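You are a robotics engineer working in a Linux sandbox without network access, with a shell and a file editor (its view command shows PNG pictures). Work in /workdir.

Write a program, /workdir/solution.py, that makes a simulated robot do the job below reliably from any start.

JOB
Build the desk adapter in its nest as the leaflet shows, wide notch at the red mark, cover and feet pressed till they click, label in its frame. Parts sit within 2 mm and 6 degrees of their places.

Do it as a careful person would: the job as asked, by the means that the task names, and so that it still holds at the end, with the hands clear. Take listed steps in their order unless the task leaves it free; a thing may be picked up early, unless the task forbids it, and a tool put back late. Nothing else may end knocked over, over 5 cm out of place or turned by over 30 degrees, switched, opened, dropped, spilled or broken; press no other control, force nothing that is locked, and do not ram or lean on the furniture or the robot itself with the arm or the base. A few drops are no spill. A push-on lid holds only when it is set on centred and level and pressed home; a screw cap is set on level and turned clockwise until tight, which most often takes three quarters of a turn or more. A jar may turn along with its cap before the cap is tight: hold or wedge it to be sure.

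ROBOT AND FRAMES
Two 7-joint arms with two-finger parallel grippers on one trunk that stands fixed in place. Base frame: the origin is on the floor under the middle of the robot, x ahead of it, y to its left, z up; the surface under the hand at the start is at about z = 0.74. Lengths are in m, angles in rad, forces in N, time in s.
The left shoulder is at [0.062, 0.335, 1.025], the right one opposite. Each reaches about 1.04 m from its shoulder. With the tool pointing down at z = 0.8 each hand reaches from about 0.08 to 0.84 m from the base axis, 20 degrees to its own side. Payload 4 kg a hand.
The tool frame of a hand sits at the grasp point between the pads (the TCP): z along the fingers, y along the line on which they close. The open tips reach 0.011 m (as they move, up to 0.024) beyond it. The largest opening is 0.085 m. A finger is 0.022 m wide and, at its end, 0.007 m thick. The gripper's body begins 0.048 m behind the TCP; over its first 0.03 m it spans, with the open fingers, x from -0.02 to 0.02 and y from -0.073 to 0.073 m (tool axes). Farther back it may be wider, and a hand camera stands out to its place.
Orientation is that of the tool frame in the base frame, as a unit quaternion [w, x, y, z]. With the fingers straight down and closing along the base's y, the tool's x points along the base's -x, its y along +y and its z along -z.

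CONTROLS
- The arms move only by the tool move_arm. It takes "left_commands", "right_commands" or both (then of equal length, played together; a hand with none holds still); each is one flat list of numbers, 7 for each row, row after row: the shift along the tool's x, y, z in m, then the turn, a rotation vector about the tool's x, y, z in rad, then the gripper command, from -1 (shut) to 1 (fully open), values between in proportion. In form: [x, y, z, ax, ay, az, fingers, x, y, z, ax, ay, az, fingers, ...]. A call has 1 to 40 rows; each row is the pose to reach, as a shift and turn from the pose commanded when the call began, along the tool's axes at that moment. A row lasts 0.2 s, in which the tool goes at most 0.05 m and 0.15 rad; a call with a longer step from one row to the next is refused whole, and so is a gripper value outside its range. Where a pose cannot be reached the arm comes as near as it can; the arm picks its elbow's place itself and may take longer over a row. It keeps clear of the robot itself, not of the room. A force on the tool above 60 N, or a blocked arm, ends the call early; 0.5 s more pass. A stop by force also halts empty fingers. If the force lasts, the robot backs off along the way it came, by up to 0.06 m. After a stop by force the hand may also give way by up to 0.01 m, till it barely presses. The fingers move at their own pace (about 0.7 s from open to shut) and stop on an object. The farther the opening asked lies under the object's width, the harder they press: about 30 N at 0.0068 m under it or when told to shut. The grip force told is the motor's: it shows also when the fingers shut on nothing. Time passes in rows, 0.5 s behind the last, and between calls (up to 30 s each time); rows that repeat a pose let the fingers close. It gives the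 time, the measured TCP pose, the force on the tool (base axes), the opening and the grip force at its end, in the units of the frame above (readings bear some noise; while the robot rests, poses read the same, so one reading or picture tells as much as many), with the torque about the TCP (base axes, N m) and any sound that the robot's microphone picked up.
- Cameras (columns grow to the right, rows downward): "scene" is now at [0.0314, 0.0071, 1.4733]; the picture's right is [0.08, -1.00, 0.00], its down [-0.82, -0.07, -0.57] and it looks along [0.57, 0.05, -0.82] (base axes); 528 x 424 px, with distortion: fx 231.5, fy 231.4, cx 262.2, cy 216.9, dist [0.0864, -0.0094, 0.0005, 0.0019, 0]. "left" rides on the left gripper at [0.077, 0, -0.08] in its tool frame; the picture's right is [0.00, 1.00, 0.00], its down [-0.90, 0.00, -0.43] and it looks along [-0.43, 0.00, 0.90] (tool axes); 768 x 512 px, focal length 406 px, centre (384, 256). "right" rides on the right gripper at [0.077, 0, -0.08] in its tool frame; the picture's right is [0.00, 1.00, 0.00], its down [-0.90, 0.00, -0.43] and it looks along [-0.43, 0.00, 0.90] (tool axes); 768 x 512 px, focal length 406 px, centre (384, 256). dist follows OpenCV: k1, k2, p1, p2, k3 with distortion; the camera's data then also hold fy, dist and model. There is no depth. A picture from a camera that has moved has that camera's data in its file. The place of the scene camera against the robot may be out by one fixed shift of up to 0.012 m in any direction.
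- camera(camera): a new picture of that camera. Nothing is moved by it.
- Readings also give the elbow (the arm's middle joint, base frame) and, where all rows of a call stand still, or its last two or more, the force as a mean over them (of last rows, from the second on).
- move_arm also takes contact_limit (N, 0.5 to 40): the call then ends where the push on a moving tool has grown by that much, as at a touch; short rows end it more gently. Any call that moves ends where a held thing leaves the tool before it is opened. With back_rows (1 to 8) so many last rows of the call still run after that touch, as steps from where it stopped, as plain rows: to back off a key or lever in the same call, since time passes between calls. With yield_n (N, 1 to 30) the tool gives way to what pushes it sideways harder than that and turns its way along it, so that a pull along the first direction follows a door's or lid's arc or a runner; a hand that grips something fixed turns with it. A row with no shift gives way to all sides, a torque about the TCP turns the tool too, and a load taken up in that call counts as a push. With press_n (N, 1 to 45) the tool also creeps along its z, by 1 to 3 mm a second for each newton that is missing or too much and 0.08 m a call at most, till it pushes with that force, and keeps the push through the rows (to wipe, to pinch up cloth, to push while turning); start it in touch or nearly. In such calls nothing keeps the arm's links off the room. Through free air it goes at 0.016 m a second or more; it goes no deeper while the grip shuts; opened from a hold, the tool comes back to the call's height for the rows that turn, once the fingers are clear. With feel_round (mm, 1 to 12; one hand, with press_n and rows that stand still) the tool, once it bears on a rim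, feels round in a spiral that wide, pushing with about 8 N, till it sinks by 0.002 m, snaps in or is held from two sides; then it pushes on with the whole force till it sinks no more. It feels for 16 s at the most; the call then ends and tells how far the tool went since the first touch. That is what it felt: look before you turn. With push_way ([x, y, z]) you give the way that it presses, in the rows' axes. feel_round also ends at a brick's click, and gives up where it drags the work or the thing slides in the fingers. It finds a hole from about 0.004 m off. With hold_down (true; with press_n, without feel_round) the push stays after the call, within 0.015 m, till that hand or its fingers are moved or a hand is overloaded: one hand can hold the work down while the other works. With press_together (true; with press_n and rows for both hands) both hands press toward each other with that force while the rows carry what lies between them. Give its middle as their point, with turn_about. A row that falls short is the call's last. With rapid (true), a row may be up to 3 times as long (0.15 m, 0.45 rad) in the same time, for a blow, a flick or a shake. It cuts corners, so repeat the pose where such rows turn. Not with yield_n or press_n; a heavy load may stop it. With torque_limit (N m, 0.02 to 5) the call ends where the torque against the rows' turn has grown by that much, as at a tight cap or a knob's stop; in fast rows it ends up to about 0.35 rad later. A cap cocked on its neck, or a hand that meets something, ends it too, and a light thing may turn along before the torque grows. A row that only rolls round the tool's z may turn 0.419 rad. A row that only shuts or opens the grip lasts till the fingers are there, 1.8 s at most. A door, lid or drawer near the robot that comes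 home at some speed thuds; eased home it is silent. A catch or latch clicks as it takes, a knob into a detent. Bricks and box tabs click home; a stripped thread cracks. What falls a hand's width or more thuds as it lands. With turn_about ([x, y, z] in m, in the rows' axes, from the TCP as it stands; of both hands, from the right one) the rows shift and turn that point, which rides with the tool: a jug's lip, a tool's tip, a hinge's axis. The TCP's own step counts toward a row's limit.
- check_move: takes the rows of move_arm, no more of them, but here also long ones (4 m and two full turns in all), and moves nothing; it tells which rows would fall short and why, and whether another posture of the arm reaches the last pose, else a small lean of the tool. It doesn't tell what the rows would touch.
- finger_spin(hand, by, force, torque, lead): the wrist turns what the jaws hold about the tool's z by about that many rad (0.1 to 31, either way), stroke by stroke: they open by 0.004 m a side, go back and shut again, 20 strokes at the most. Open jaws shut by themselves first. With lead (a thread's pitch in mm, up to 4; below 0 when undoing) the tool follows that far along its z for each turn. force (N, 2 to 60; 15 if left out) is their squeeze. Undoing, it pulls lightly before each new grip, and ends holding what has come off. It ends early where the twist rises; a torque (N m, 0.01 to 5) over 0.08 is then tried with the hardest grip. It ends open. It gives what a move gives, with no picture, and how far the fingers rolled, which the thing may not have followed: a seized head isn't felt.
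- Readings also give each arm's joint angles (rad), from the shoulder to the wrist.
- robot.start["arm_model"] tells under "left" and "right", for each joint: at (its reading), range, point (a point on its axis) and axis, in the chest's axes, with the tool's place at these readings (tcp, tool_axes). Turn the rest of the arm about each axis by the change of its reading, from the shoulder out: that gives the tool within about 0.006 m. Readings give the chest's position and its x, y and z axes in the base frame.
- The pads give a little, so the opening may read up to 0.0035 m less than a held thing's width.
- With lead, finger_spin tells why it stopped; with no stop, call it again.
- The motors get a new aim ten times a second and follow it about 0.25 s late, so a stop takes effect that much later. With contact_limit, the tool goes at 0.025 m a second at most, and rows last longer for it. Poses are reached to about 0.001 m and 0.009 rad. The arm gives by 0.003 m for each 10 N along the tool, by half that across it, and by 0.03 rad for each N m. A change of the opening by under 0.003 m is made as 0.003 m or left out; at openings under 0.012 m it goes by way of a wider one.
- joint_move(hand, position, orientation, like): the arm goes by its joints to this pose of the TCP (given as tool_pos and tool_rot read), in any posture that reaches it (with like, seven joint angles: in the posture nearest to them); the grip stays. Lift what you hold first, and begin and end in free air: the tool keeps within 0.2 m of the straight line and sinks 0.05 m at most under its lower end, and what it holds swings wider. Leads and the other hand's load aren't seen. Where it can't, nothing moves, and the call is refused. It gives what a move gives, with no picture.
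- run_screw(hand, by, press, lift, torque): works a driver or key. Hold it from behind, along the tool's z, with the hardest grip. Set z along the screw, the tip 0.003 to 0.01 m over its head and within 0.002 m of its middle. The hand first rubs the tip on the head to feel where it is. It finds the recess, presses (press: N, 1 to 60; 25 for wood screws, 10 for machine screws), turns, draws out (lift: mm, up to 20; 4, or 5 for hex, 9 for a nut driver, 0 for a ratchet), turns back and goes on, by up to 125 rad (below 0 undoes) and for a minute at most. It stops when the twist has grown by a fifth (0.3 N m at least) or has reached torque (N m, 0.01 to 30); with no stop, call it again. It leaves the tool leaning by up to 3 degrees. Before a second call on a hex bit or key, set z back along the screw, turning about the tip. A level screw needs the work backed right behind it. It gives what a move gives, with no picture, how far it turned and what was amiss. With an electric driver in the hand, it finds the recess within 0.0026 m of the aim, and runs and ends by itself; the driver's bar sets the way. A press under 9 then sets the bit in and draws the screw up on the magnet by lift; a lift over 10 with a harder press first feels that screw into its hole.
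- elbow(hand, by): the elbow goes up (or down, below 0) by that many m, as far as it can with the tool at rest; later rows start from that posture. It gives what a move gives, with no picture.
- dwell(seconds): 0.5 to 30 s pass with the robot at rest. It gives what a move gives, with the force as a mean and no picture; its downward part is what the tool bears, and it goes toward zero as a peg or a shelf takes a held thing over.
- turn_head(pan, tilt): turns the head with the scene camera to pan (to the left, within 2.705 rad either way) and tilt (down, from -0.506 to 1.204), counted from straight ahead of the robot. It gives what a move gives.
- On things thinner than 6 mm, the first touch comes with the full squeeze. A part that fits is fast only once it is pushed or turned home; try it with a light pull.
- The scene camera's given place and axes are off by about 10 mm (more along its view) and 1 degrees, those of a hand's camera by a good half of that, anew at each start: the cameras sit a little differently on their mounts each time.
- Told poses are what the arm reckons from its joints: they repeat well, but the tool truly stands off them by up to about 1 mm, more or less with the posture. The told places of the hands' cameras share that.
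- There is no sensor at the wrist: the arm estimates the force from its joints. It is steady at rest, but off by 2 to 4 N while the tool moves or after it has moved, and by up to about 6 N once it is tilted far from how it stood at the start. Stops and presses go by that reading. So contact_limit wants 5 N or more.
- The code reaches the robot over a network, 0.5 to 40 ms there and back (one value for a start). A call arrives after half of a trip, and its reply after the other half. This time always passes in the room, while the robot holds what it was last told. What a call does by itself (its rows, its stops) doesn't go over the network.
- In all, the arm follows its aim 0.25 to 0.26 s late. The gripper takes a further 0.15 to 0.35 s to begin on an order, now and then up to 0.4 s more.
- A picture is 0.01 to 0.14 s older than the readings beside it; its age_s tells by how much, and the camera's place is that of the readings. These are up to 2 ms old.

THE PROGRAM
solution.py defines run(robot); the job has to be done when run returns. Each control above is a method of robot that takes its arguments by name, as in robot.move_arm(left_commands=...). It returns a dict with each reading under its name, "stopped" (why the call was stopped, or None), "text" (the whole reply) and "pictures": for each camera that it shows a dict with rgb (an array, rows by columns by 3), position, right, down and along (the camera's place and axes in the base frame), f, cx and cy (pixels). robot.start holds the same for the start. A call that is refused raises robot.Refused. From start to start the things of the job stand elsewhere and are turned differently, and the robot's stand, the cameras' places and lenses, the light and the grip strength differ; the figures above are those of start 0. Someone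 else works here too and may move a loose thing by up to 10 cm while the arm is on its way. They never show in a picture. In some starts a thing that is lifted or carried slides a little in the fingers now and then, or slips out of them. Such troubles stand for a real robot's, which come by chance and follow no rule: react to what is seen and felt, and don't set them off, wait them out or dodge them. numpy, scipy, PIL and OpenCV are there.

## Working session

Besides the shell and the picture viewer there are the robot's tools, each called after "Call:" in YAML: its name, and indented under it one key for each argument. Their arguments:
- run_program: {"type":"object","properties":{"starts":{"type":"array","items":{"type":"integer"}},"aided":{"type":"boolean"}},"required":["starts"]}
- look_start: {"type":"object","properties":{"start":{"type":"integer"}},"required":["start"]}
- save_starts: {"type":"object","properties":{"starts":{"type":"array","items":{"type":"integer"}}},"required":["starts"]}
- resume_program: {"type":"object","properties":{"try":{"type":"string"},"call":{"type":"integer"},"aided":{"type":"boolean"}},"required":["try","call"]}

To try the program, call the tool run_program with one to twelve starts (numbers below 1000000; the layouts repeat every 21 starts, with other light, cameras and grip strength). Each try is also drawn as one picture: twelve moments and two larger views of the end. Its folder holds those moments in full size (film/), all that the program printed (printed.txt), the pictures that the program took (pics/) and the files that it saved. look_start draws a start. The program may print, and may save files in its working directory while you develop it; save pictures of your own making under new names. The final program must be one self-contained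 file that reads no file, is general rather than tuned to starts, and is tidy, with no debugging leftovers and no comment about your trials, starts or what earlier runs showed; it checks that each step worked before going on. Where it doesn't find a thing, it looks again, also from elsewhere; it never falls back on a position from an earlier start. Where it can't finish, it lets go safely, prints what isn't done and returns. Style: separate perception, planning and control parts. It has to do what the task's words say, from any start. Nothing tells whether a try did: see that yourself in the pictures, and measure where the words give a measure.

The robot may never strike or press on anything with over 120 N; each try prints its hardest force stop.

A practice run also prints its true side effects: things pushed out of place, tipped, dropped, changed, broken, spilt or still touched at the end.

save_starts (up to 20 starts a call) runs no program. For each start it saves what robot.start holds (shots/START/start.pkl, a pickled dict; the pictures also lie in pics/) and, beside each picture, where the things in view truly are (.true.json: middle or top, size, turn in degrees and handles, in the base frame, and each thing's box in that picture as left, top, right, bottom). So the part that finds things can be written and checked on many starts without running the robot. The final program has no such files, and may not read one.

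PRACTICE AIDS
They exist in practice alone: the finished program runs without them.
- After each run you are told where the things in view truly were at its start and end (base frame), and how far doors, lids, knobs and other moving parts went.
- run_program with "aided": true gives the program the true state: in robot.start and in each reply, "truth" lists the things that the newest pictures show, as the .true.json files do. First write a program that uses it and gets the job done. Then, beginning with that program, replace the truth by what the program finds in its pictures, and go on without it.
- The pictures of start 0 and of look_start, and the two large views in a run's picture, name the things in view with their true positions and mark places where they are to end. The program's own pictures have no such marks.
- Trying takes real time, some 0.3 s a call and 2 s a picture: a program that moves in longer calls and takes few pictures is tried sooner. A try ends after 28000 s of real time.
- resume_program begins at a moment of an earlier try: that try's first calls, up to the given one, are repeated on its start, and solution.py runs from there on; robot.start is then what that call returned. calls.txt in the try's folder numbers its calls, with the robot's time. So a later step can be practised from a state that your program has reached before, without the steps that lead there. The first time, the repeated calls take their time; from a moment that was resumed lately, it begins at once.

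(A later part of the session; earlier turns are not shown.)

```bash
cd /workdir/dev; cat src/40_linkage.py src/41_grips.py src/60_arm.py
```

```text
# ======================================================================================== Planning


class Linkage:
    """What an arm can reach with its elbow up, and ways between poses that keep its wrist in range."""

    def __init__(self, start, side):
        model = start['arm_model'][side]
        joints = np.array(model['point'])
        self.shoulder = np.array(start['chest position']) + [*joints[0, :2], joints[1, 2]]
        self.upper, self.fore = norm(joints[3] - joints[1]), norm(joints[5] - joints[3])
        self.hand, self.sense = norm(model['tcp'] - joints[5]), -np.sign(model['axis'][0][2])

    def forearm(self, point, along):
        """Distance from shoulder to wrist, and the forearm's axes, for a tool at `point`."""
        way = point - self.hand * along - self.shoulder
        d = norm(way)
        at_wrist = np.arccos(np.clip((d * d + self.fore ** 2 - self.upper ** 2) / (2 * d * self.fore), -1, 1))
        slope = at_wrist - np.arcsin(way[2] / d)
        return d, hand_axes(np.arctan2(way[1], way[0]), np.pi / 2 - slope)

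    def posture(self, T):
        """Stretch of the arm, bend of the wrist, the tool's whole roll, and the last joint's part of it."""
        stretch, axes = self.forearm(T[:3, 3], T[:3, 2])
        local = axes.T @ T[:3, :3]
        bend, roll = tilt_of(local), yaw_of(local)
        sideways = wrap(np.arctan2(-local[1, 2], -local[0, 2]), np.pi if local[0, 2] > 0.3 else 2 * np.pi)
        if abs(sideways) > np.pi / 2 and bend < 1.0:
            sideways = wrap(sideways, np.pi)
        return stretch, bend, roll, roll - sideways * min(1.0, bend / 0.8)

    def angles(self, T):
        """The joint angles for T with the elbow up."""
        stretch, bend, roll, last = self.posture(T)
        axes = self.forearm(T[:3, 3], T[:3, 2])[1]
        elbow = T[:3, 3] - self.hand * T[:3, 2] - self.fore * axes[:, 2] - self.shoulder
        rise = np.arccos(np.clip(elbow[2] / self.upper, -1, 1))
        fold = np.arccos(np.clip(unit(elbow) @ axes[:, 2], -1, 1))
        heading = np.arctan2(axes[0, 1], -axes[1, 1])
        if T[:3, 2] @ axes[:, 0] > 0 and abs(roll - last) < np.pi / 2:
            bend = -bend
        return [float(a) for a in (-self.sense * heading, rise, 0, fold, self.sense * (roll - last), bend, self.sense * last)]

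    def strain(self, T):
        """0 for an easy pose, 1 at the edge of the arm's range, infinite beyond it."""
        stretch, bend, roll, last = self.posture(T)
        full = self.upper + self.fore
        worst = max((stretch - 0.93 * full) / (0.06 * full), (0.32 - stretch) / 0.055, (bend - 1.7) / 0.27,
                    (max(abs(roll), abs(last)) - 2.55) / 0.4, 0.0)
        return worst if worst <= 1 else np.inf

    def within(self, T):
        """T, drawn toward the shoulder or pushed off it as far as it takes to be in reach."""
        way = T[:3, 3] - self.hand * T[:3, 2] - self.shoulder
        wanted = np.clip(norm(way), 0.27, 0.985 * (self.upper + self.fore))
        shift = np.sqrt(max(wanted ** 2 - way[2] ** 2, 0)) - norm(way[:2])
        return frame(unit(way * [1, 1, 0]) * shift) @ T

    def sweep(self, A, B, roll=None, count=24):
        """Poses along the straight line from A to B; `roll` tells which way round the wrist now stands."""
        first, last = self.posture(A)[2], self.posture(B)[2]
        if roll is not None:
            first = roll + wrap(first - roll)
        if gap_between(A, B)[1] < 0.3 and abs(first + wrap(last - first)) < 3.4:
            return [blend(A, B, s) for s in np.linspace(0, 1, count)]
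        tip, poses = swing(A[:3, 2], B[:3, 2]), []
        for s in np.linspace(0, 1, count):
            point, along = A[:3, 3] + s * (B[:3, 3] - A[:3, 3]), turn(tip * s) @ A[:3, 2]
            axes = self.forearm(point, along)[1]
            poses.append(frame(point, turn(swing(axes[:, 2], along)) @ axes @ turn(EZ * (first + s * (last - first)))))
        return poses
HOVER = 0.05  # height over a grip from which the hand looks and comes down
LEANS = np.array([0, 8, -8, 15, -15, 22, -22, 30, -30, 38, -38, 46, 54, 62]) * DEG
ROLLS = np.array([0, 7, -7, 14, -14, 20, -20]) * DEG


@dataclass(eq=False)
class Move:
    """One carry of a thing by one hand."""
    side: str
    thing: Thing
    start: np.ndarray  # the thing's pose, as that one of its equal poses to which the grip applies
    take: np.ndarray  # the tool's pose as it grips
    grip: np.ndarray  # the tool's pose in the frame of the held thing
    width: float
    opening: float
    goal: np.ndarray
    final: bool = True


def equal_poses(kind, T):
    """The poses that can't be told from T. A round thing that lies has only two with its x level."""
    if kind.alike == 0 and abs(T[2, 2]) < 0.95:
        T = T @ flat(0, 0, 0, np.arctan2(-T[2, 0], T[2, 1]))
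    count = kind.alike or (16 if abs(T[2, 2]) >= 0.95 else 2)
    return [T @ flat(0, 0, 0, 2 * np.pi * k / count) for k in range(count)]


def pad_drop(R, width):
    """How far the pads reach under the middle of their ends when the tool has these axes."""
    across, along = abs(R[2, 0]), abs(R[2, 2])
    return 5.8 * MM * across + 5.1 * MM * (np.hypot(across, along) - along) + (width / 2 + 7 * MM) * abs(R[2, 1])


SEATS = grid((0.007, 0.001), (0.006, 0.00025)) + [0, 0.006]  # across the pads, and behind their ends


def seat_grip(kind, R, width, start, goal):
    """The deepest grip with the tool's axes R that keeps the pads off what is under the thing at both ends.

    Returns it in the thing's frame, with how well it holds, and how far over the goal it has to let go.
    """
    centre, spare = EZ * kind.hold[0], []
    for T in (start, goal):
        axes = T[:3, :3] @ R
        if tilt_of(T) < 0.3:
            room = kind.hold[0] - kind.hold[1]
        else:
            room = centre @ T[2, :3] - (solid_points(kind) @ T[2, :3]).min() - 1.5 * MM
        spare.append(room - pad_drop(axes, width) + SEATS @ axes[2, [0, 2]])
    drop = np.maximum(0, -spare[1])
    fits = (spare[0] >= 0) & (drop <= (5 * MM if tilt_of(goal) > 0.3 else 0))
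    merit = np.where(fits, SEATS[:, 1] - 0.6 * abs(SEATS[:, 0]) - 0.8 * drop, -np.inf)
    across, depth = SEATS[merit.argmax()]
    return frame(centre + across * R[:, 0] + (depth - tip_beyond(width) - MM) * R[:, 2], R), merit.max(), drop[merit.argmax()]


class Planner:
    """Chooses hands, grips, views and ways among the things on the bench."""

    def __init__(self, bench, linkages):
        self.bench, self.linkages = bench, linkages

    def room(self, T, width, *but):
        balls = balls_at(T, hand_balls(round(width, 3)))
        return min(clearance(balls, self.bench.solids(*but)), (balls[:, 2] - balls[:, 3]).min() - self.bench.level + MM)

    def effort(self, side, T):
        """How hard it is for this arm to come down to the tool pose T."""
        linkage = self.linkages[side]
        if T[2, 2] > -0.4:
            return np.inf
        return max(linkage.strain(T), linkage.strain(raised(T, 0.03))) ** 2 + (tilt_of(-T) / (35 * DEG)) ** 2

    def options(self, thing, goals, axes, rolls):
        """Hands and grips that reach both the thing and one of the goals, whatever may be in the way."""
        kind, starts = thing.kind, equal_poses(thing.kind, thing.T)
        whole = LEANS if tilt_of(thing.T) + tilt_of(goals[0]) < 0.3 else np.arange(-180, 180, 10) * DEG
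        for side, axis, back, lean in itertools.product(self.linkages, axes, (0, np.pi)[:1 + (kind.alike == 1)], whole):
            R, centre = hand_axes(np.pi / 2 * (1 - axis) + back, lean), EZ * kind.hold[0]
            rough = frame(centre - 0.018 * R[:, 2], R)
            ends = [(self.effort(side, P @ rough), P) for P in goals if (P @ rough)[2, 2] < -0.4]
            ends = sorted((end for end in ends if end[0] < np.inf), key=lambda end: end[0])
            for T, roll in itertools.product(starts if ends else (), rolls):
                rolled = frame(centre, turn(R[:, 0] * roll)) @ frame(-centre)
                cost = self.effort(side, T @ rolled @ rough) + abs(roll) / (5 * DEG)
                if cost < np.inf:
                    yield cost + ends[0][0], side, axis, R, T, rolled, ends

    def carry_to(self, thing, goals, axes, rolls=(0,)):
        """The best move of the thing to one of the goals, and its cost; None if there is none."""
        kind, best = thing.kind, (np.inf, None)
        for cost, side, axis, R, T, rolled, ends in sorted(self.options(thing, goals, axes, rolls), key=lambda o: o[0]):
            if cost >= best[0]:
                break
            width = kind.widths[axis]
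            grip, merit, drop = seat_grip(kind, R, width, T, ends[0][1])
            if merit == -np.inf:
                continue
            take = T @ rolled @ grip
            take = raised(take, pad_drop(take, width) - pad_drop(T @ grip, width))
            room, opening = max((min(self.room(take, opening, thing), 4 * MM) + opening / 4, opening)
                                for opening in (width + 0.016, width + 0.011, width + 0.006))
            room = min(room - opening / 4, self.room(take, width, thing))
            if room < 1.2 * MM:
                continue
            cost += (4 * MM - room) / (2 * MM) + (width + 0.016 - opening) / 0.01 + max(0, 3 * MM - merit) / (3 * MM)
            for effort, P in ((effort, raised(P, drop)) for effort, P in ends):
                if cost + effort - ends[0][0] < best[0] and self.room(P @ grip, width + 0.005, thing) > 0.8 * MM:
                    best = cost + effort - ends[0][0], Move(side, thing, T, take, grip, width, opening, P)
        return best

    def free_spots(self, thing):
        """Bare places on the bench, well away from all else, nearest to the middle between the arms first."""
        bench, reach = self.bench, norm(thing.kind.shape.bounds[1, :2]) + 0.025
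        left = norm((bench.cells - thing.middle)[..., :2], axis=-1) < reach
        gaps = cv2.distanceTransform(np.uint8((bench.bare > 0.5) | left), cv2.DIST_L2, 3) * 5 * MM
        middle = np.mean([linkage.shoulder for linkage in self.linkages.values()], 0) + 0.4 * EX
        spots = []
        for cell in sorted(bench.cells[gaps > reach], key=lambda cell: norm(cell - middle)):
            if all(norm(cell - spot) > 0.06 for spot in spots) and \
                    clearance(np.r_[cell, reach][None], bench.solids(thing)) > 0 and len(spots) < 5:
                spots.append(cell)
        return spots

    def next_move(self, thing, step):
        """The move that sets the thing in its place, or else one that lays it down where it is easier to take."""
        kind, places = thing.kind, equal_poses(thing.kind, self.bench.place_for(step))
        cost, move = self.carry_to(thing, places, [step.jaws])
        if cost < 4:
            return move
        best, axes = (cost - 3, move), [axis for axis in (0, 1) if kind.widths[axis]]
        for tumble in sorted([(0, 0), *kind.tumbles], key=norm):
            if best[1] is not move or norm(tumble) > max(0, tilt_of(thing.T) / DEG - 20):
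                break
            rests = [flat(*spot[:2], 0, yaw_of(places[0]) + k * np.pi / 4) @ resting(kind, self.bench.level, tumble)
                     for spot in self.free_spots(thing) for k in range(8)]
            if tumble == (0, 0) and kind.alike:
                rests = [T for T in rests if self.may_go_on(thing, T, places, step)]
            for rolls in ((0,), ROLLS) if rests else ():
                cost, relay = self.carry_to(thing, rests, axes, rolls)
                if cost < best[0]:
                    relay.final, best = False, (cost, relay)
                    break
        return best[1]

    def may_go_on(self, thing, T, places, step):
        """Whether the thing, laid down at T, could then be set in its place with ease."""
        before, thing.T = thing.T, T
        cost = self.carry_to(thing, places, [step.jaws])[0]
        thing.T = before
        return cost < 2

    def view(self, point, eyes, arms, width=WIDEST):
        """The arm and the tool pose that best show the point from one of these eye points."""
        options = []
        for eye, heading, lean in itertools.product(eyes, np.arange(12) * 30 * DEG, np.array([-25, -10, 10, 25]) * DEG):
            R = hand_axes(heading, lean)
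            T = frame(eye - R @ MOUNT[:3, 3], R)
            right, down, along = unit(carry(inv(T @ MOUNT), point))
            if abs(right) < 0.3 and -0.3 < down < 0.15 and along > 0:
                options += [(arm.linkage.strain(T) ** 2 + abs(arm.linkage.posture(T)[2] - arm.roll) / 3 + abs(lean)
                             + np.hypot(right, down) + rank, arm, T) for rank, arm in enumerate(arms)]
        for cost, arm, T in sorted(options, key=lambda option: option[0]):
            if cost < np.inf and self.room(T, width) > 12 * MM:
                return arm, T
        return None, None

    def way(self, arm, T, load=None):
        """Poses that lead up, across and down to T, as low as is safe. `load` is a thing in the hand."""
        linkage, balls = arm.linkage, hand_balls(round(max(arm.opening, arm.width), 3))
        if load:
            balls = np.r_[balls, balls_at(inv(arm.pose) @ load.T, shape_balls(load.kind.shape))]
        solids, ends = self.bench.solids(load), (arm.aim, T)
        for height in min(end[2, 3] for end in ends) + np.arange(0, 0.3, 0.015):
            high = [linkage.within(raised(end, max(0.0, height - end[2, 3]))) for end in ends]
            across = [linkage.within(pose) for pose in linkage.sweep(*high, arm.roll)]
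            if all(clearance(there, solids, rough=True) > 10 * MM and (there[:, 2] - there[:, 3]).min() > self.bench.level + 0.012
                   for there in (balls_at(pose, balls) for pose in across)):
                break
        return [*across, T]
# ========================================================================================= Control


class Arm:
    """One arm: the pose last commanded (`aim`), its readings, and its moves."""

    def __init__(self, robot, side):
        self.robot, self.side = robot, side
        self.linkage = Linkage(robot.start, side)
        self.offset, self.opening, self.mount = np.zeros(3), WIDEST, MOUNT
        self.read(robot.start)
        self.first_picture = self.picture(robot.start)
        self.aim = self.pose

    def calibrate(self, pictures):
        """Finds the camera's true place on the hand from the fingers in these pictures, and corrects them."""
        steps = [step_between(MOUNT, mount) for mount in map(camera_mount, pictures) if mount is not None]
        if steps:
            step = np.median(steps, 0)
            self.mount = MOUNT @ frame(step[:3], turn(step[3:]))
        for picture in pictures:
            picture.pose = picture.tool @ self.mount
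        return bool(steps)

    def read(self, reply):
        w, x, y, z = reply[self.side + '_tool_rot']
        point = np.array(reply[self.side + '_tool_pos']) + self.offset
        self.pose = frame(point, Rotation.from_quat([x, y, z, w]).as_matrix())
        self.width, self.force = reply[self.side + '_width'], np.array(reply[self.side + '_wrist_force'])
        joints = reply[self.side + '_joint angles']
        self.roll = (joints[4] + joints[6]) * self.linkage.sense
        self.elbow = np.array(reply[self.side + '_elbow'])
        self.stopped, self.text = reply['stopped'], reply['text']

    def picture(self, reply=None):
        """A picture from this hand. The camera's data also tell the tool's pose more finely than the readings."""
        data = (reply or self.robot.camera(camera=self.side))['pictures'][self.side]
        u, _, vt = np.linalg.svd(np.stack([data['right'], data['down'], data['along']], 1))
        tool = frame(data['position'], u @ vt) @ inv(MOUNT)
        self.offset = self.offset + tool[:3, 3] - self.pose[:3, 3]
        self.pose = tool
        return Picture(data, tool, self.mount, self.width)

    def send(self, poses, **options):
        """One call of move_arm. Returns whether the arm came to the last pose."""
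        order = float(np.clip(2 * self.opening / WIDEST - 1, -1, 1))
        rows = [float(value) for T in poses for value in (*step_between(self.aim, T), order)]
        self.read(self.robot.move_arm(**{self.side + '_commands': rows}, **options))
        distance, angle = gap_between(self.pose, poses[-1])
        there = not self.stopped and distance < 4 * MM and angle < 0.04
        self.aim = poses[-1] if there and 'press_n' not in options else self.pose
        return there

    def follow(self, way, speed=0.22, spin=0.7, **options):
        """Goes through these poses at up to `speed` m/s and `spin` rad/s, easing in and out."""
        way = [self.aim, *way]
        effort = [max(d / (0.2 * speed), a / (0.2 * spin), 1e-6) for d, a in map(gap_between, way, way[1:])]
        marks = np.r_[0, np.cumsum(effort)]
        count = int(np.ceil(marks[-1])) + 1
        while True:
            paces = np.minimum(np.minimum(np.arange(1, count + 1), np.arange(count, 0, -1) - 0.6) / 2.5, 1.0)
            if paces.sum() >= marks[-1]:
                break
            count += 1
        places = np.interp(np.cumsum(paces) * marks[-1] / paces.sum(), marks, np.arange(len(way)))
        rows = [blend(way[k], way[k + 1], s - k) for s in places for k in [min(int(s), len(way) - 2)]]
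        while rows:
            many = next((k for k, T in enumerate(rows[:40]) if gap_between(self.aim, T)[1] > 2.9), 40)
            if not self.send(rows[:many], **options):
                return False
            rows = rows[many:]
        return True

    def unfold(self, T):
        """Goes to T by the joints, ending with the elbow up. Only for free air."""
        x, y, z, w = Rotation.from_matrix(T[:3, :3]).as_quat().tolist()
        try:
            self.read(self.robot.joint_move(hand=self.side, position=T[:3, 3].tolist(), orientation=[w, x, y, z],
                                            like=self.linkage.angles(T)))
        except self.robot.Refused:
            return False
        self.aim = self.pose
        return not self.stopped

    def probe(self, T, limit=6.0, speed=0.015):
        """Goes straight to T, stopping at a touch. Returns whether it got there untouched."""
        distance, angle = gap_between(self.aim, T)
        count = int(np.clip(np.ceil(max(distance / (0.2 * speed), angle / 0.03)), 1, 40))
        return self.send([blend(self.aim, T, (k + 1) / count) for k in range(count)], contact_limit=limit)

    def grip(self, opening):
        self.opening = opening
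        self.send([self.aim])

    def rest(self, rows=2):
        self.send([self.aim] * rows)

    def feel_in(self, wide, force):
        """Feels round, `wide` mm at most, for the way down, and pushes on with this force."""
        self.send([self.aim] * 2, press_n=force, feel_round=wide, push_way=(-self.aim[2, :3]).tolist())
```

```bash
cd /workdir/dev; cat src/61_hands.py src/80_job.py; for f in tail.py hooks.py m1.py build.py show.py data.py cal.py lib.py; do echo "#### $f"; cat $f; done
```

```text
SQUEEZE = 7 * MM  # how far under a thing's width the jaws are told to close


class Hands:
    """Both arms at work: one moves while the other waits aside."""

    def __init__(self, robot, bench):
        self.arms = {side: Arm(robot, side) for side in ('left', 'right')}
        self.bench, self.planner = bench, Planner(bench, {side: arm.linkage for side, arm in self.arms.items()})
        self.load, self.held, self.last = None, None, self.arms['left']

    def follow_load(self, arm):
        if self.load:
            self.load.T = arm.pose @ self.held

    def travel(self, arm, T):
        self.follow_load(arm)
        there = arm.follow(self.planner.way(arm, T, self.load))
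        self.follow_load(arm)
        return there

    def park(self, arm):
        shoulder = arm.linkage.shoulder
        T = frame(shoulder + [0.32, 0.12 * np.sign(shoulder[1]), -0.03], hand_axes(0))
        if gap_between(arm.aim, T)[0] > 0.02:
            self.travel(arm, T)

    def go(self, arm, T):
        for other in self.arms.values():
            if other is not arm:
                self.park(other)
        self.last = arm
        return self.travel(arm, T)

    def picture(self, arm):
        picture = arm.picture()
        self.follow_load(arm)
        return picture

    def look(self, point, eyes):
        """A picture of the point from one of these eye points, by the hand that is nearer; None if none gets there."""
        arms = sorted(self.arms.values(), key=lambda arm: norm(arm.linkage.shoulder - point) - 0.08 * (arm is self.last))
        arm, T = self.planner.view(point, eyes, arms)
        if arm is None:
            return None
        arm.opening = WIDEST
        self.go(arm, T)
        return self.picture(arm)

    def let_go(self, arm, width, rise=HOVER):
        arm.grip(min(WIDEST, width + 5 * MM))
        self.follow_load(arm)
        self.load = None
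        arm.follow([arm.linkage.within(raised(arm.aim, rise))], speed=0.08)

    def still_holds(self, arm, move):
        return abs(arm.width - move.width + 1.5 * MM) < 3.5 * MM

    def pick_up(self, move):
        """Comes down over the thing with a last look, grips it and lifts it. Returns whether it has it."""
        arm, thing = self.arms[move.side], move.thing
        arm.opening = move.opening
        self.go(arm, arm.linkage.within(raised(move.take, HOVER)))
        picture = self.picture(arm)
        seen = judge(picture, thing.kind, move.start, 5 * MM, 0.1 if thing.kind.alike else 0, self.bench.screens(thing))
        if self.bench.forget_moved([picture]) or seen.score < LEAST_SCORE or gap_between(seen.T, move.start)[0] > 6 * MM:
            return False
        thing.T = seen.T
        take = seen.T @ inv(move.start) @ move.take
        arm.follow([raised(take, max(0.01, top_of(thing) + 0.03 - take[2, 3]))], speed=0.08)
        if not arm.probe(take, 7, 0.025):
            arm.follow([raised(arm.aim, HOVER)], speed=0.08)
            return False
        arm.grip(move.width - SQUEEZE)
        if not self.still_holds(arm, move):
            self.let_go(arm, move.opening)
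            return False
        self.load, self.held = thing, frame(step_between(arm.pose, take)[:3] * [1, 0, 1]) @ inv(move.grip)
        arm.follow([arm.linkage.within(raised(arm.aim, 0.015))], speed=0.05)
        return True

    def sight_load(self, arm, move):
        """A picture with the held thing fitted in it; None if the thing is no longer there."""
        picture = self.picture(arm)
        fit = sight_held(picture, self.load, self.bench.screens(self.load))
        if not self.still_holds(arm, move) or fit.match < 0.35:
            return None
        self.load.T, self.held = fit.T, inv(arm.pose) @ fit.T
        return picture

    def bring_over(self, arm, move, goal, height):
        """Carries the held thing to this height over its goal. Returns whether it is still held."""
        for _ in range(4):
            if self.go(arm, raised(goal @ inv(self.held), height)) or not self.still_holds(arm, move):
                break
        return self.still_holds(arm, move)

    def lay_down(self, move):
        """Sets the held thing down on the bench."""
        arm = self.arms[move.side]
        if self.bring_over(arm, move, move.goal, 0.02) and self.sight_load(arm, move):
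            T = move.goal @ inv(self.held)
            arm.follow([raised(T, 8 * MM)], speed=0.05)
            arm.probe(raised(T, -1.5 * MM), 5)
        self.let_go(arm, move.width)

    def sight_both(self, arm, move, step):
        """Sees the held thing and the nest in one picture. Returns the thing's place; None if it is lost."""
        picture = self.sight_load(arm, move)
        if picture is None:
            return None
        sight_nest(self.bench, picture)
        return self.bench.place_for(step, near=self.load.T)

    def line_up(self, arm, move, step):
        """Steers the held thing to just over its place by sight. Returns the tool's aim for the place itself."""
        lags = []
        for height in (8 * MM, 2 * MM, None):
            place = self.sight_both(arm, move, step)
            if place is None:
                return None
            lags.append(step_between(arm.pose, arm.aim))
            lag = np.mean(lags, 0)
            aim = place @ inv(self.held) @ frame(lag[:3], turn(lag[3:]))
            if height:
                arm.follow([raised(aim, step.entry + height)], speed=0.03)
        return aim

    def lower_in(self, arm, move, step, aim):
        """Lowers the held thing, feeling round where it catches. Returns whether it is down; None if it is lost."""
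        arm.probe(raised(aim, -2 * MM), 7, 0.01)
        for feel in (True, False):
            place = self.sight_both(arm, move, step)
            if place is None:
                return None
            if proud(self.load, place) < step.snap + 1.5 * MM:
                return True
            if feel:
                arm.feel_in(2.5, 12)
        return False

    def set_in(self, move, step):
        """Lowers the held thing into its place and lets go. Returns whether it got there."""
        arm, down = self.arms[move.side], False
        self.bring_over(arm, move, move.goal, step.entry + 0.015)
        for _ in range(3):
            aim = self.line_up(arm, move, step)
            down = None if aim is None else self.lower_in(arm, move, step, aim)
            if down is not False:
                break
            arm.follow([raised(aim, step.entry + 0.012)], speed=0.03)
        self.let_go(arm, move.width)
        return bool(down)

    def press(self, arm, point, force):
        """Presses down on a point with the shut finger tips. Returns whether it clicked."""
        R = arm.aim[:3, :3]
        corner = 5.8 * MM * np.clip(-R[2, 0] / 0.05, -1, 1) * R[:, 0] + (tip_beyond(0) + MM - 5.1 * MM) * R[:, 2] - 5.1 * MM * EZ
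        T = frame(point - corner, R)
        arm.grip(0.0)
        arm.follow([raised(T, 0.02), raised(T, 5 * MM)], speed=0.08)
        arm.probe(raised(T, -6 * MM), 6, 0.01)
        heard = arm.text
        arm.send([arm.aim] * 12, press_n=force, push_way=(-arm.aim[2, :3]).tolist())
        heard += arm.text
        arm.follow([raised(T, 0.02)], speed=0.05)
        return 'click' in heard


def proud(thing, place):
    """How far the highest corner of a thing stands over where it belongs."""
    corners = thing.kind.shape.corners
    return (carry(thing.T, corners) - carry(place, corners))[:, 2].max()


def top_of(thing):
    return carry(thing.T, thing.kind.shape.corners)[:, 2].max()
# ============================================================================================= Job

SURVEYS = (((0.72, 0.30), (0.48, 0.28), (0.60, 0.06), (0.72, -0.18), (0.48, -0.14)),
           ((0.80, 0.42), (0.60, 0.40), (0.40, 0.10), (0.78, 0.10), (0.60, -0.32), (0.40, -0.28)))


class GaveUp(Exception):
    pass


class Job:
    def __init__(self, robot):
        self.bench = Bench()
        self.hands = Hands(robot, self.bench)
        self.surveys = 0

    def survey(self):
        """Looks the whole bench over, from other places than the last time."""
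        pictures = {arm: [] if self.surveys else [arm.first_picture] for arm in self.hands.arms.values()}
        for x, y in SURVEYS[self.surveys % 2]:
            arm = self.hands.arms['left' if y > 0.05 else 'right']
            arm.opening = WIDEST
            self.hands.go(arm, arm.linkage.within(frame((x - 0.036, y, self.bench.level + 0.27), hand_axes(0, 25 * DEG))))
            pictures[arm].append(self.hands.picture(arm))
        if not self.surveys:
            for arm, own in pictures.items():
                arm.calibrate(own)
        pictures = sum(pictures.values(), [])
        self.bench.map_out(pictures)
        if self.surveys:
            self.bench.seek(pictures, tumbled=True)
        self.surveys += 1

    def eyes_round(self, point, distance, slant, headings):
        return [point + distance * (turn(EZ * heading) @ turn(EY * slant) @ EZ) for heading in headings]

    def look_close(self, thing):
        """Makes sure of a thing from near by. Returns whether it is there."""
        kind, point = thing.kind, thing.middle
        if kind is COVER:
            ends = [carry(thing.T, (0, k * 0.055, 0)) for k in (1, -1)]
            pictures = [self.hands.look(end, self.eyes_round(end, 0.17, 40 * DEG, [yaw_of(thing.T) + k * np.pi / 2]))
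                        for k, end in zip((1, -1), ends)]
        else:
            pictures = [self.hands.look(point, self.eyes_round(point, 0.17, (40 if kind is FOOT else 15) * DEG, np.arange(12) * 30 * DEG))]
        pictures = [p for p in pictures if p]
        seen = examine(self.bench, thing, pictures[0])
        thing.T, thing.score, thing.margin = seen.T, seen.score, seen.margin
        if kind is COVER:
            evidence = sum(notch_evidence(p, judge(p, kind, thing.T, 3 * MM, 0).T) for p in pictures)
            thing.T, thing.margin = thing.T @ flat(0, 0, 0, np.pi * (evidence < 0)), abs(evidence)
        if seen.score < LEAST_SCORE:
            self.bench.things.remove(thing)
        return seen.score >= LEAST_SCORE

    def locate(self, kind):
        for _ in range(5):
            if not self.bench.loose(kind):
                self.survey()
            for thing in sorted(self.bench.loose(kind), key=lambda thing: -thing.score):
                if self.look_close(thing):
                    return thing
        raise GaveUp(f'the {kind.name} was not found')

    def check(self, thing, step):
        """Whether the thing sits in its place."""
        arm = self.hands.last
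        place = self.bench.place_for(step, near=thing.T)
        if step.press:
            self.hands.press(arm, carry(place, EZ * thing.kind.shape.bounds[1, 2]), step.press)
        arm.opening = WIDEST
        arm.follow([arm.linkage.within(raised(arm.aim, 0.01))])
        arm.rest()
        picture = self.hands.picture(arm)
        sight_nest(self.bench, picture)
        place = self.bench.place_for(step, near=thing.T)
        fit = Fit(step.kind.shape, place, [picture], FREELY, (8, 5, 3, 2), self.bench.screens(thing))
        self.miss = step_between(place, fit.T), fit.match
        fit = Fit(step.kind.shape, place, [picture], (MM, MM, 0.01 * MM, 1e-4, 1e-4, 0.03), (5, 3, 2), self.bench.screens(thing))
        self.miss2 = step_between(place, fit.T), fit.match
        thing.T, thing.built = fit.T, True
        return True

    def do(self, step):
        for _ in range(8):
            thing = self.locate(step.kind)
            move = self.hands.planner.next_move(thing, step)
            if move is None:
                raise GaveUp(f'the {step.kind.name} is out of reach')
            if not self.hands.pick_up(move):
                continue
            if not move.final:
                self.hands.lay_down(move)
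            elif self.hands.set_in(move, step) and self.check(thing, step):
                return
        raise GaveUp(f'the {step.kind.name} would not go in')

    def run(self):
        self.survey()
        for step in STEPS:
            self.do(step)


def run(robot):
    Job(robot).run()
#### tail.py
# ---- dev tail: logging, snapshots
import pickle,copyreg,functools,time,os,traceback,glob
np.set_printoptions(precision=2,suppress=True,linewidth=200)
_K={k.name:k for k in globals().copy().values() if isinstance(k,Kind)}
class _Rec:
    def __init__(s,r,n=0): s._r,s.n,s.start,s.Refused,s.last,s.truth,s.np=r,n,r.start,r.Refused,r.start,r.start.get('truth'),0
    def __getattr__(s,k):
        f=getattr(s._r,k)
        def g(**kw):
            s.n+=1; r=f(**kw); s.last=r if 'clock' in r else s.last
            if r.get('truth'): s.truth=r['truth']
            ex=[l for l in r['text'].split('\n') if l.strip() and not l.startswith(('left_','right_','clock','chest','head '))and k!='camera']
            ex=[l for l in ex if not l.startswith(_QUIET)]
            if ex or r['stopped']: print('      #%d %s %s'%(s.n,{a:b for a,b in kw.items() if 'commands' not in a and a not in('push_way','like','orientation','position')},' | '.join(ex)[:330] or r['stopped']))
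            return r
        return g
_QUIET=('left joints allow','right joints allow')
def _log(*a): print('%4d %5.0f'%(REC.n,REC.last['clock']),*a)
def _st(s): return np.r_[s[:3]*1e3,s[3:]/DEG]
def _wrap(o,name,after=None,before=None):
    f=o[name] if isinstance(o,dict) else getattr(o,name)
    def g(*a,**k):
        if before: before(*a,**k)
        r=f(*a,**k)
        if after: after(r,*a,**k)
        return r
    o.__setitem__(name,g) if isinstance(o,dict) else setattr(o,name,g)
def _th(t): return '%s %s y%.0f t%.0f s%.2f m%.2f'%(t.kind.name.split()[-1],t.T[:3,3]*1e3,yaw_of(t.T)/DEG,tilt_of(t.T)/DEG,t.score,t.margin)
def _pic(r,arm,reply=None):
    r.n=REC.n
    with open('p%04d.pk'%REC.n if reply is None else 'p0000%s.pk'%arm.side,'wb') as f:
        pickle.dump(dict(jpg=cv2.imencode('.png',r.rgb)[1],f=r.f,c=r.centre+0.5,tool=r.tool,mount=arm.mount,width=arm.width,side=arm.side,things=[(t.kind.name,t.T,t.built) for t in JOB[0].bench.things] if JOB else []),f)
JOB=[]
def _save(job,i):
    b=job.bench
    pickle.dump(dict(n=REC.n,i=i,level=b.level,bare=b.bare,fix=[(s.bounds,T) for s,T in b.fixtures],things=[(t.kind.name,t.T,t.score,t.margin,t.built) for t in b.things],surveys=job.surveys,last=job.hands.last.side,
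        arms={k:dict(mount=a.mount,aim=a.aim,offset=a.offset,opening=a.opening) for k,a in job.hands.arms.items()},start={k:v for k,v in START.items() if k in('arm_model','chest position')}),open('snap%02d.pk'%i,'wb'))
def _load(robot,f):
    global REC,START
    d=pickle.load(open(f,'rb')); REC=_Rec(robot,d['n']); START=dict(robot.start); START.update(d['start'])
    START['pictures']={k:robot.camera(camera=k)['pictures'][k] for k in('left','right')}; REC.n+=2; REC.start=START
    job=Job(REC); b=job.bench; b.level,b.bare,job.surveys=d['level'],d['bare'],d['surveys']; job.hands.last=job.hands.arms[d['last']]
    b.fixtures=[(box_shape('pink',*(bd[1]*1e3)),T) for bd,T in d['fix']]; b.things=[Thing(_K[n],*r) for n,*r in d['things']]
    for k,a in job.hands.arms.items(): a.__dict__.update(d['arms'][k])
    JOB[:]=[job]; return job,d['i']
def _begin(robot):
    global REC,START
    REC=_Rec(robot); START=robot.start; job=Job(REC); JOB[:]=[job]; return job
def _truth(*names): return [(t['name'].split()[-1],t['centre'],t['yaw'],t['tilt']) for t in REC.truth or [] if any(n in t['name'] for n in names)]
#### hooks.py
_wrap(Arm,'picture',_pic)
_wrap(Arm,'calibrate',lambda r,a,p:_log('mount',a.side,r,_st(step_between(MOUNT,a.mount))))
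_wrap(Job,'survey',lambda r,j:_log('survey','; '.join(_th(t) for t in j.bench.things if not t.built)))
_wrap(Job,'look_close',lambda r,j,t:_log('close',r,_th(t)))
_wrap(Job,'do',before=lambda j,s:(_save(j,STEPS.index(s)),_log('=== STEP',STEPS.index(s),s.kind.name)))
_wrap(Planner,'next_move',lambda m,p,t,s:_log('plan',m and (m.side,'final' if m.final else 'relay','lean %.0f/%.0f roll %.0f head %.0f open %.0f'%(np.arcsin(m.take[2,0])/DEG,np.arcsin((m.goal@m.grip)[2,0])/DEG,np.arcsin(m.take[2,1])/DEG,np.arctan2((m.goal@m.grip)[1,0],(m.goal@m.grip)[0,0])/DEG,(m.opening-m.width)*1e3))))
_wrap(Hands,'pick_up',lambda r,h,m:_log('pick',r,'w %.1f'%(h.arms[m.side].width*1e3),_th(m.thing)))
_wrap(globals(),'sight_held',lambda r,p,t,o:_log(' held m%.2f'%r.match,_st(step_between(frame(t.middle,p.tool[:3,:3]),r.T@inv(t.T)@frame(t.middle,p.tool[:3,:3]))),'w %.1f'%(JOB[0].hands.last.width*1e3)))
def _sn(b,p,f=sight_nest):
    T=b.the(NEST).T; r=f(b,p); _log(' nest',r,_st(step_between(T,b.the(NEST).T)),b.the(NEST).T[:3,3]*1e3); return r
sight_nest=_sn
_wrap(Hands,'sight_both',lambda r,h,a,m,s:r is None or _log(' miss',_st(step_between(r,h.load.T)),'track',(h.last.pose-h.last.aim)[:3,3]*1e3))
_wrap(Hands,'press',lambda r,*a:_log('press',r))
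def _pr(r,a,*k,**kw):
    h=JOB[0].hands; _log(' probe',r,'F',a.force,'end',(a.pose-k[0])[:3,3]*1e3)
_wrap(Arm,'probe',_pr)
_wrap(Job,'check',lambda r,j,t,s:_log('check',r,_st(j.miss[0]),'m%.2f'%j.miss[1],_st(j.miss2[0]),'m%.2f'%j.miss2[1]))
#### m1.py
def run(robot):
    import sys
    out=sys.stdout; sys.stdout=open('log.txt','w',buffering=1); t0=time.time()
    try:
        job=_begin(robot); job.survey()
        for s in STEPS: job.do(s)
        _save(job,12)
    except Exception: traceback.print_exc(file=sys.stdout); print(traceback.format_exc()[-300:],file=out)
    print('real',time.time()-t0,file=out); sys.stdout=out
#### build.py
"""python build.py [tail.py]: joins src/*.py (and a dev tail) into solution.py"""
import sys,glob
def source(): return '\n\n'.join(open(f).read().rstrip('\n')+'\n' for f in sorted(glob.glob('/workdir/dev/src/*.py')))
if __name__=='__main__':
    s=source()+''.join('\n\n'+open(t).read() for t in sys.argv[1:])
    compile(s,'solution.py','exec'); open('/workdir/solution.py','w').write(s); print(s.count('\n'),'lines')
#### show.py
"""show.py run n n n ... [-b x0,y0,x1,y1] [-s scale] [-c cols]: plain pictures"""
from data import *
a=sys.argv[1:]; o={}
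while len(a)>2 and a[-2].startswith('-'): o[a[-2]]=a[-1]; a=a[:-2]
mont([pk(a[0],n)[0].rgb for n in a[1:]],box=eval(o['-b']) if '-b' in o else None,s=float(o.get('-s',0.66)),cols=int(o.get('-c',3)),gamma=float(o.get('-g',0.8)))
#### data.py
from lib import *
def truths(n):
    out=[]
    for c in('scene','left','right'):
        for t in json.load(open(f'/workdir/shots/{n}/pics/000_{c}.true.json'))['things']:
            if not any(t['name']==o['name'] and t['centre']==o['centre'] for o in out): out.append(t)
    return out
STARTS=sorted(int(n) for n in os.listdir('/workdir/shots'))
def startpics(n):
    s=pickle.load(open(f'/workdir/shots/{n}/start.pkl','rb')); f=f'/workdir/shots/{n}/mount.pk'
    P=[Picture(s['pictures'][k],toolpose(s['pictures'][k]),MOUNT,0.0851) for k in('left','right')]
    if not os.path.exists(f): pickle.dump([camera_mount(p) for p in P],open(f,'wb'))
    for p,m in zip(P,pickle.load(open(f,'rb'))): p.pose=p.tool@m
    return P
def lp(f):
    d=pickle.load(open(f,'rb')); c=d['pictures'][d['side']]; p=Picture(c,toolpose(c),MOUNT,d['last'][d['side']+'_width']); p.pose=p.tool@camera_mount(p); return p
NAMES={'lower shell':SHELL,'shield channel':CHANNEL,'finished circuit board':BOARD,'grey inlet':INLET,'orange output block':BLOCK,'blue thermal pad':PAD,'copper shield can':CAN,'rating label':LABEL,'desk adapter cover':COVER,'rubber foot':FOOT,'label feeder':FEEDER}
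def tpose(t):
    k=NAMES.get(t['name']); T=flat(*t['centre'][:2],t['foot_top_z'][0],t['yaw']*DEG)
    if k is INLET: T=T@frame((0,-0.00145,0))
    if k is BLOCK: T=T@frame((0,0.00145,0))
    if k is FEEDER: T=T@frame((0,0.004,0))
    if k is FOOT and t['tilt']==180: T=T@frame((0,0,0.012),turn(EX*np.pi))
    return k,T
KINDS={k.name:k for k in list(NAMES.values())+[NEST]}
def rundir(r): return glob.glob('/workdir/runs/%03d_start%s'%(int(str(r).split('.')[0]),str(r).split('.')[1] if '.' in str(r) else '*'))[0]
def pk(r,n):
    d=pickle.load(open(rundir(r)+'/p%04d.pk'%int(n),'rb'))
    p=Picture(dict(rgb=cv2.imdecode(d['jpg'],1),f=d['f'],cx=d['c'][0],cy=d['c'][1]),d['tool'],d['mount'],d['width']); p.side=d['side']; p.width=d['width']
    b=Bench(); b.things=[Thing(KINDS[k],T,built=bu) for k,T,bu in d['things']]
    return p,b
#### cal.py
from data import *
def ortho(T):
    u,_,vt=np.linalg.svd(T[:3,:3]); return frame(T[:3,3],u@vt)
def nestpics(run,ns):
    """pictures moved into the nest's frame, with screens in that frame"""
    out=[]
    for n in ns:
        p,b=pk(run,n); N=b.the(NEST)
        for t in b.things: t.T=ortho(t.T)
        for _ in range(2): sight_nest(b,p)
        X=inv(N.T); p.pose=X@p.pose; p.tool=X@p.tool
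        for t in b.things: t.T=X@t.T
        p.b=b; p.n=n; out.append(p)
    return out
def scr(p,kind): return [(t.kind.shape,t.T,0.0007) for t in p.b.things if not(t.kind is kind) and t.kind is not NEST and norm(t.T[:2,3])<0.1]+[(NEST.shape,np.eye(4),0.0005)]
def pfit(make,par,free,views,iters=(4,3,2,2),slack=(2e-3,2e-3,2e-3,.02,.02,.03),psig=1.0,verbose=True):
    """views: list of groups [T,[(picture,others)],slack]; shared params"""
    par=dict(par); p0=dict(par); G=len(views); K=len(free); T0=[v[0].copy() for v in views]
    for reach in iters:
        sh=make(**par); shs=[make(**{**par,k:par[k]+1e-3}) for k in free]; rows=[]; owner=[]
        for g,v in enumerate(views):
            T=v[0]; f=Fit.__new__(Fit); f.T=T
            for p,o in v[1]:
                A,off,st,idx=f.measure(sh,p,reach,o,frame(T[:3,3]))
                _,pts,uv,nm=p.edges(sh,T,o); eye=carry(inv(T),p.eye)
                B=np.zeros((len(A),6*G+K)); B[:,6*g:6*g+6]=A
                for j,s2 in enumerate(shs):
                    B[:,6*G+j]=((p.project(carry(T,s2.seen_from(eye)[0][idx]))-uv)*nm).sum(1)/1e-3
                rows.append((B,off,st)); owner+=[g]*len(A)
        A,off,st=(np.concatenate(x) for x in zip(*rows))
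        sig=np.r_[np.concatenate([v[2] if len(v)>2 else slack for v in views]),[psig]*K]; S=np.diag(1/sig**2)
        cur=np.r_[np.concatenate([step_between(frame(v[0][:3,3]),v[0]@inv(t0)@frame(v[0][:3,3])) for v,t0 in zip(views,T0)]),[par[k]-p0[k] for k in free]]
        step,H,sh_=settle(A,off,st,reach,S,-S@cur)
        for g,v in enumerate(views):
            pv=frame(v[0][:3,3]); s=step[6*g:6*g+6]; v[0]=pv@frame(s[:3],turn(s[3:]))@inv(pv)@v[0]
        for j,k in enumerate(free): par[k]+=step[6*G+j]
    sd=np.sqrt(np.diag(np.linalg.inv(H)))[6*G:]; owner=np.array(owner)
    if verbose: print({k:(round(float(par[k]),2),round(float(s),2)) for k,s in zip(free,sd)},'match',np.array([sh_[owner==g].mean() for g in range(G)]).round(2))
    return par
def st(T): return np.r_[T[:3,3]*1e3,turn_of(T[:3,:3])/DEG].round(2)
def nums(run,a,b): return [n for n in sorted(int(os.path.basename(f)[1:5]) for f in glob.glob(rundir(run)+'/p????.pk')) if a<=n<=b]
#### lib.py
"""dev: all of src in this namespace"""
import sys,pickle,glob,json,os,time
sys.path.insert(0,'/workdir/dev')
import build as _b
exec(compile(_b.source(),'/workdir/dev/_all.py','exec')); open('/workdir/dev/_all.py','w').write(_b.source())
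from mont import mont
np.set_printoptions(precision=3,suppress=True,linewidth=170)
def toolpose(c):
    u,_,vt=np.linalg.svd(np.stack([c['right'],c['down'],c['along']],1)); return frame(c['position'],u@vt)@inv(MOUNT)
def overlay(p,items,s=3,gamma=0.7,pad=15,others=(),box=None):
    E=[p.edges(sh,T,others) for sh,T in items]; U=np.concatenate([e[2] for e in E])
    if box: lo,hi=np.array(box[:2]),np.array(box[2:])
    else: lo=np.maximum(U.min(0)-pad,0).astype(int); hi=np.minimum(U.max(0)+pad,p.size).astype(int)
    im=cv2.resize((255*(p.rgb[lo[1]:hi[1],lo[0]:hi[0]]/255.)**gamma).astype('u1'),None,fx=s,fy=s,interpolation=cv2.INTER_CUBIC)
    for e,col in zip(E,itertools.cycle([(255,0,0),(0,255,255),(255,0,255),(255,255,0)])):
        for u in e[2]: cv2.circle(im,tuple((((u-lo+0.5)*s-0.5)*16).astype(int).tolist()),12,col,-1,cv2.LINE_AA,4)
    return im
```

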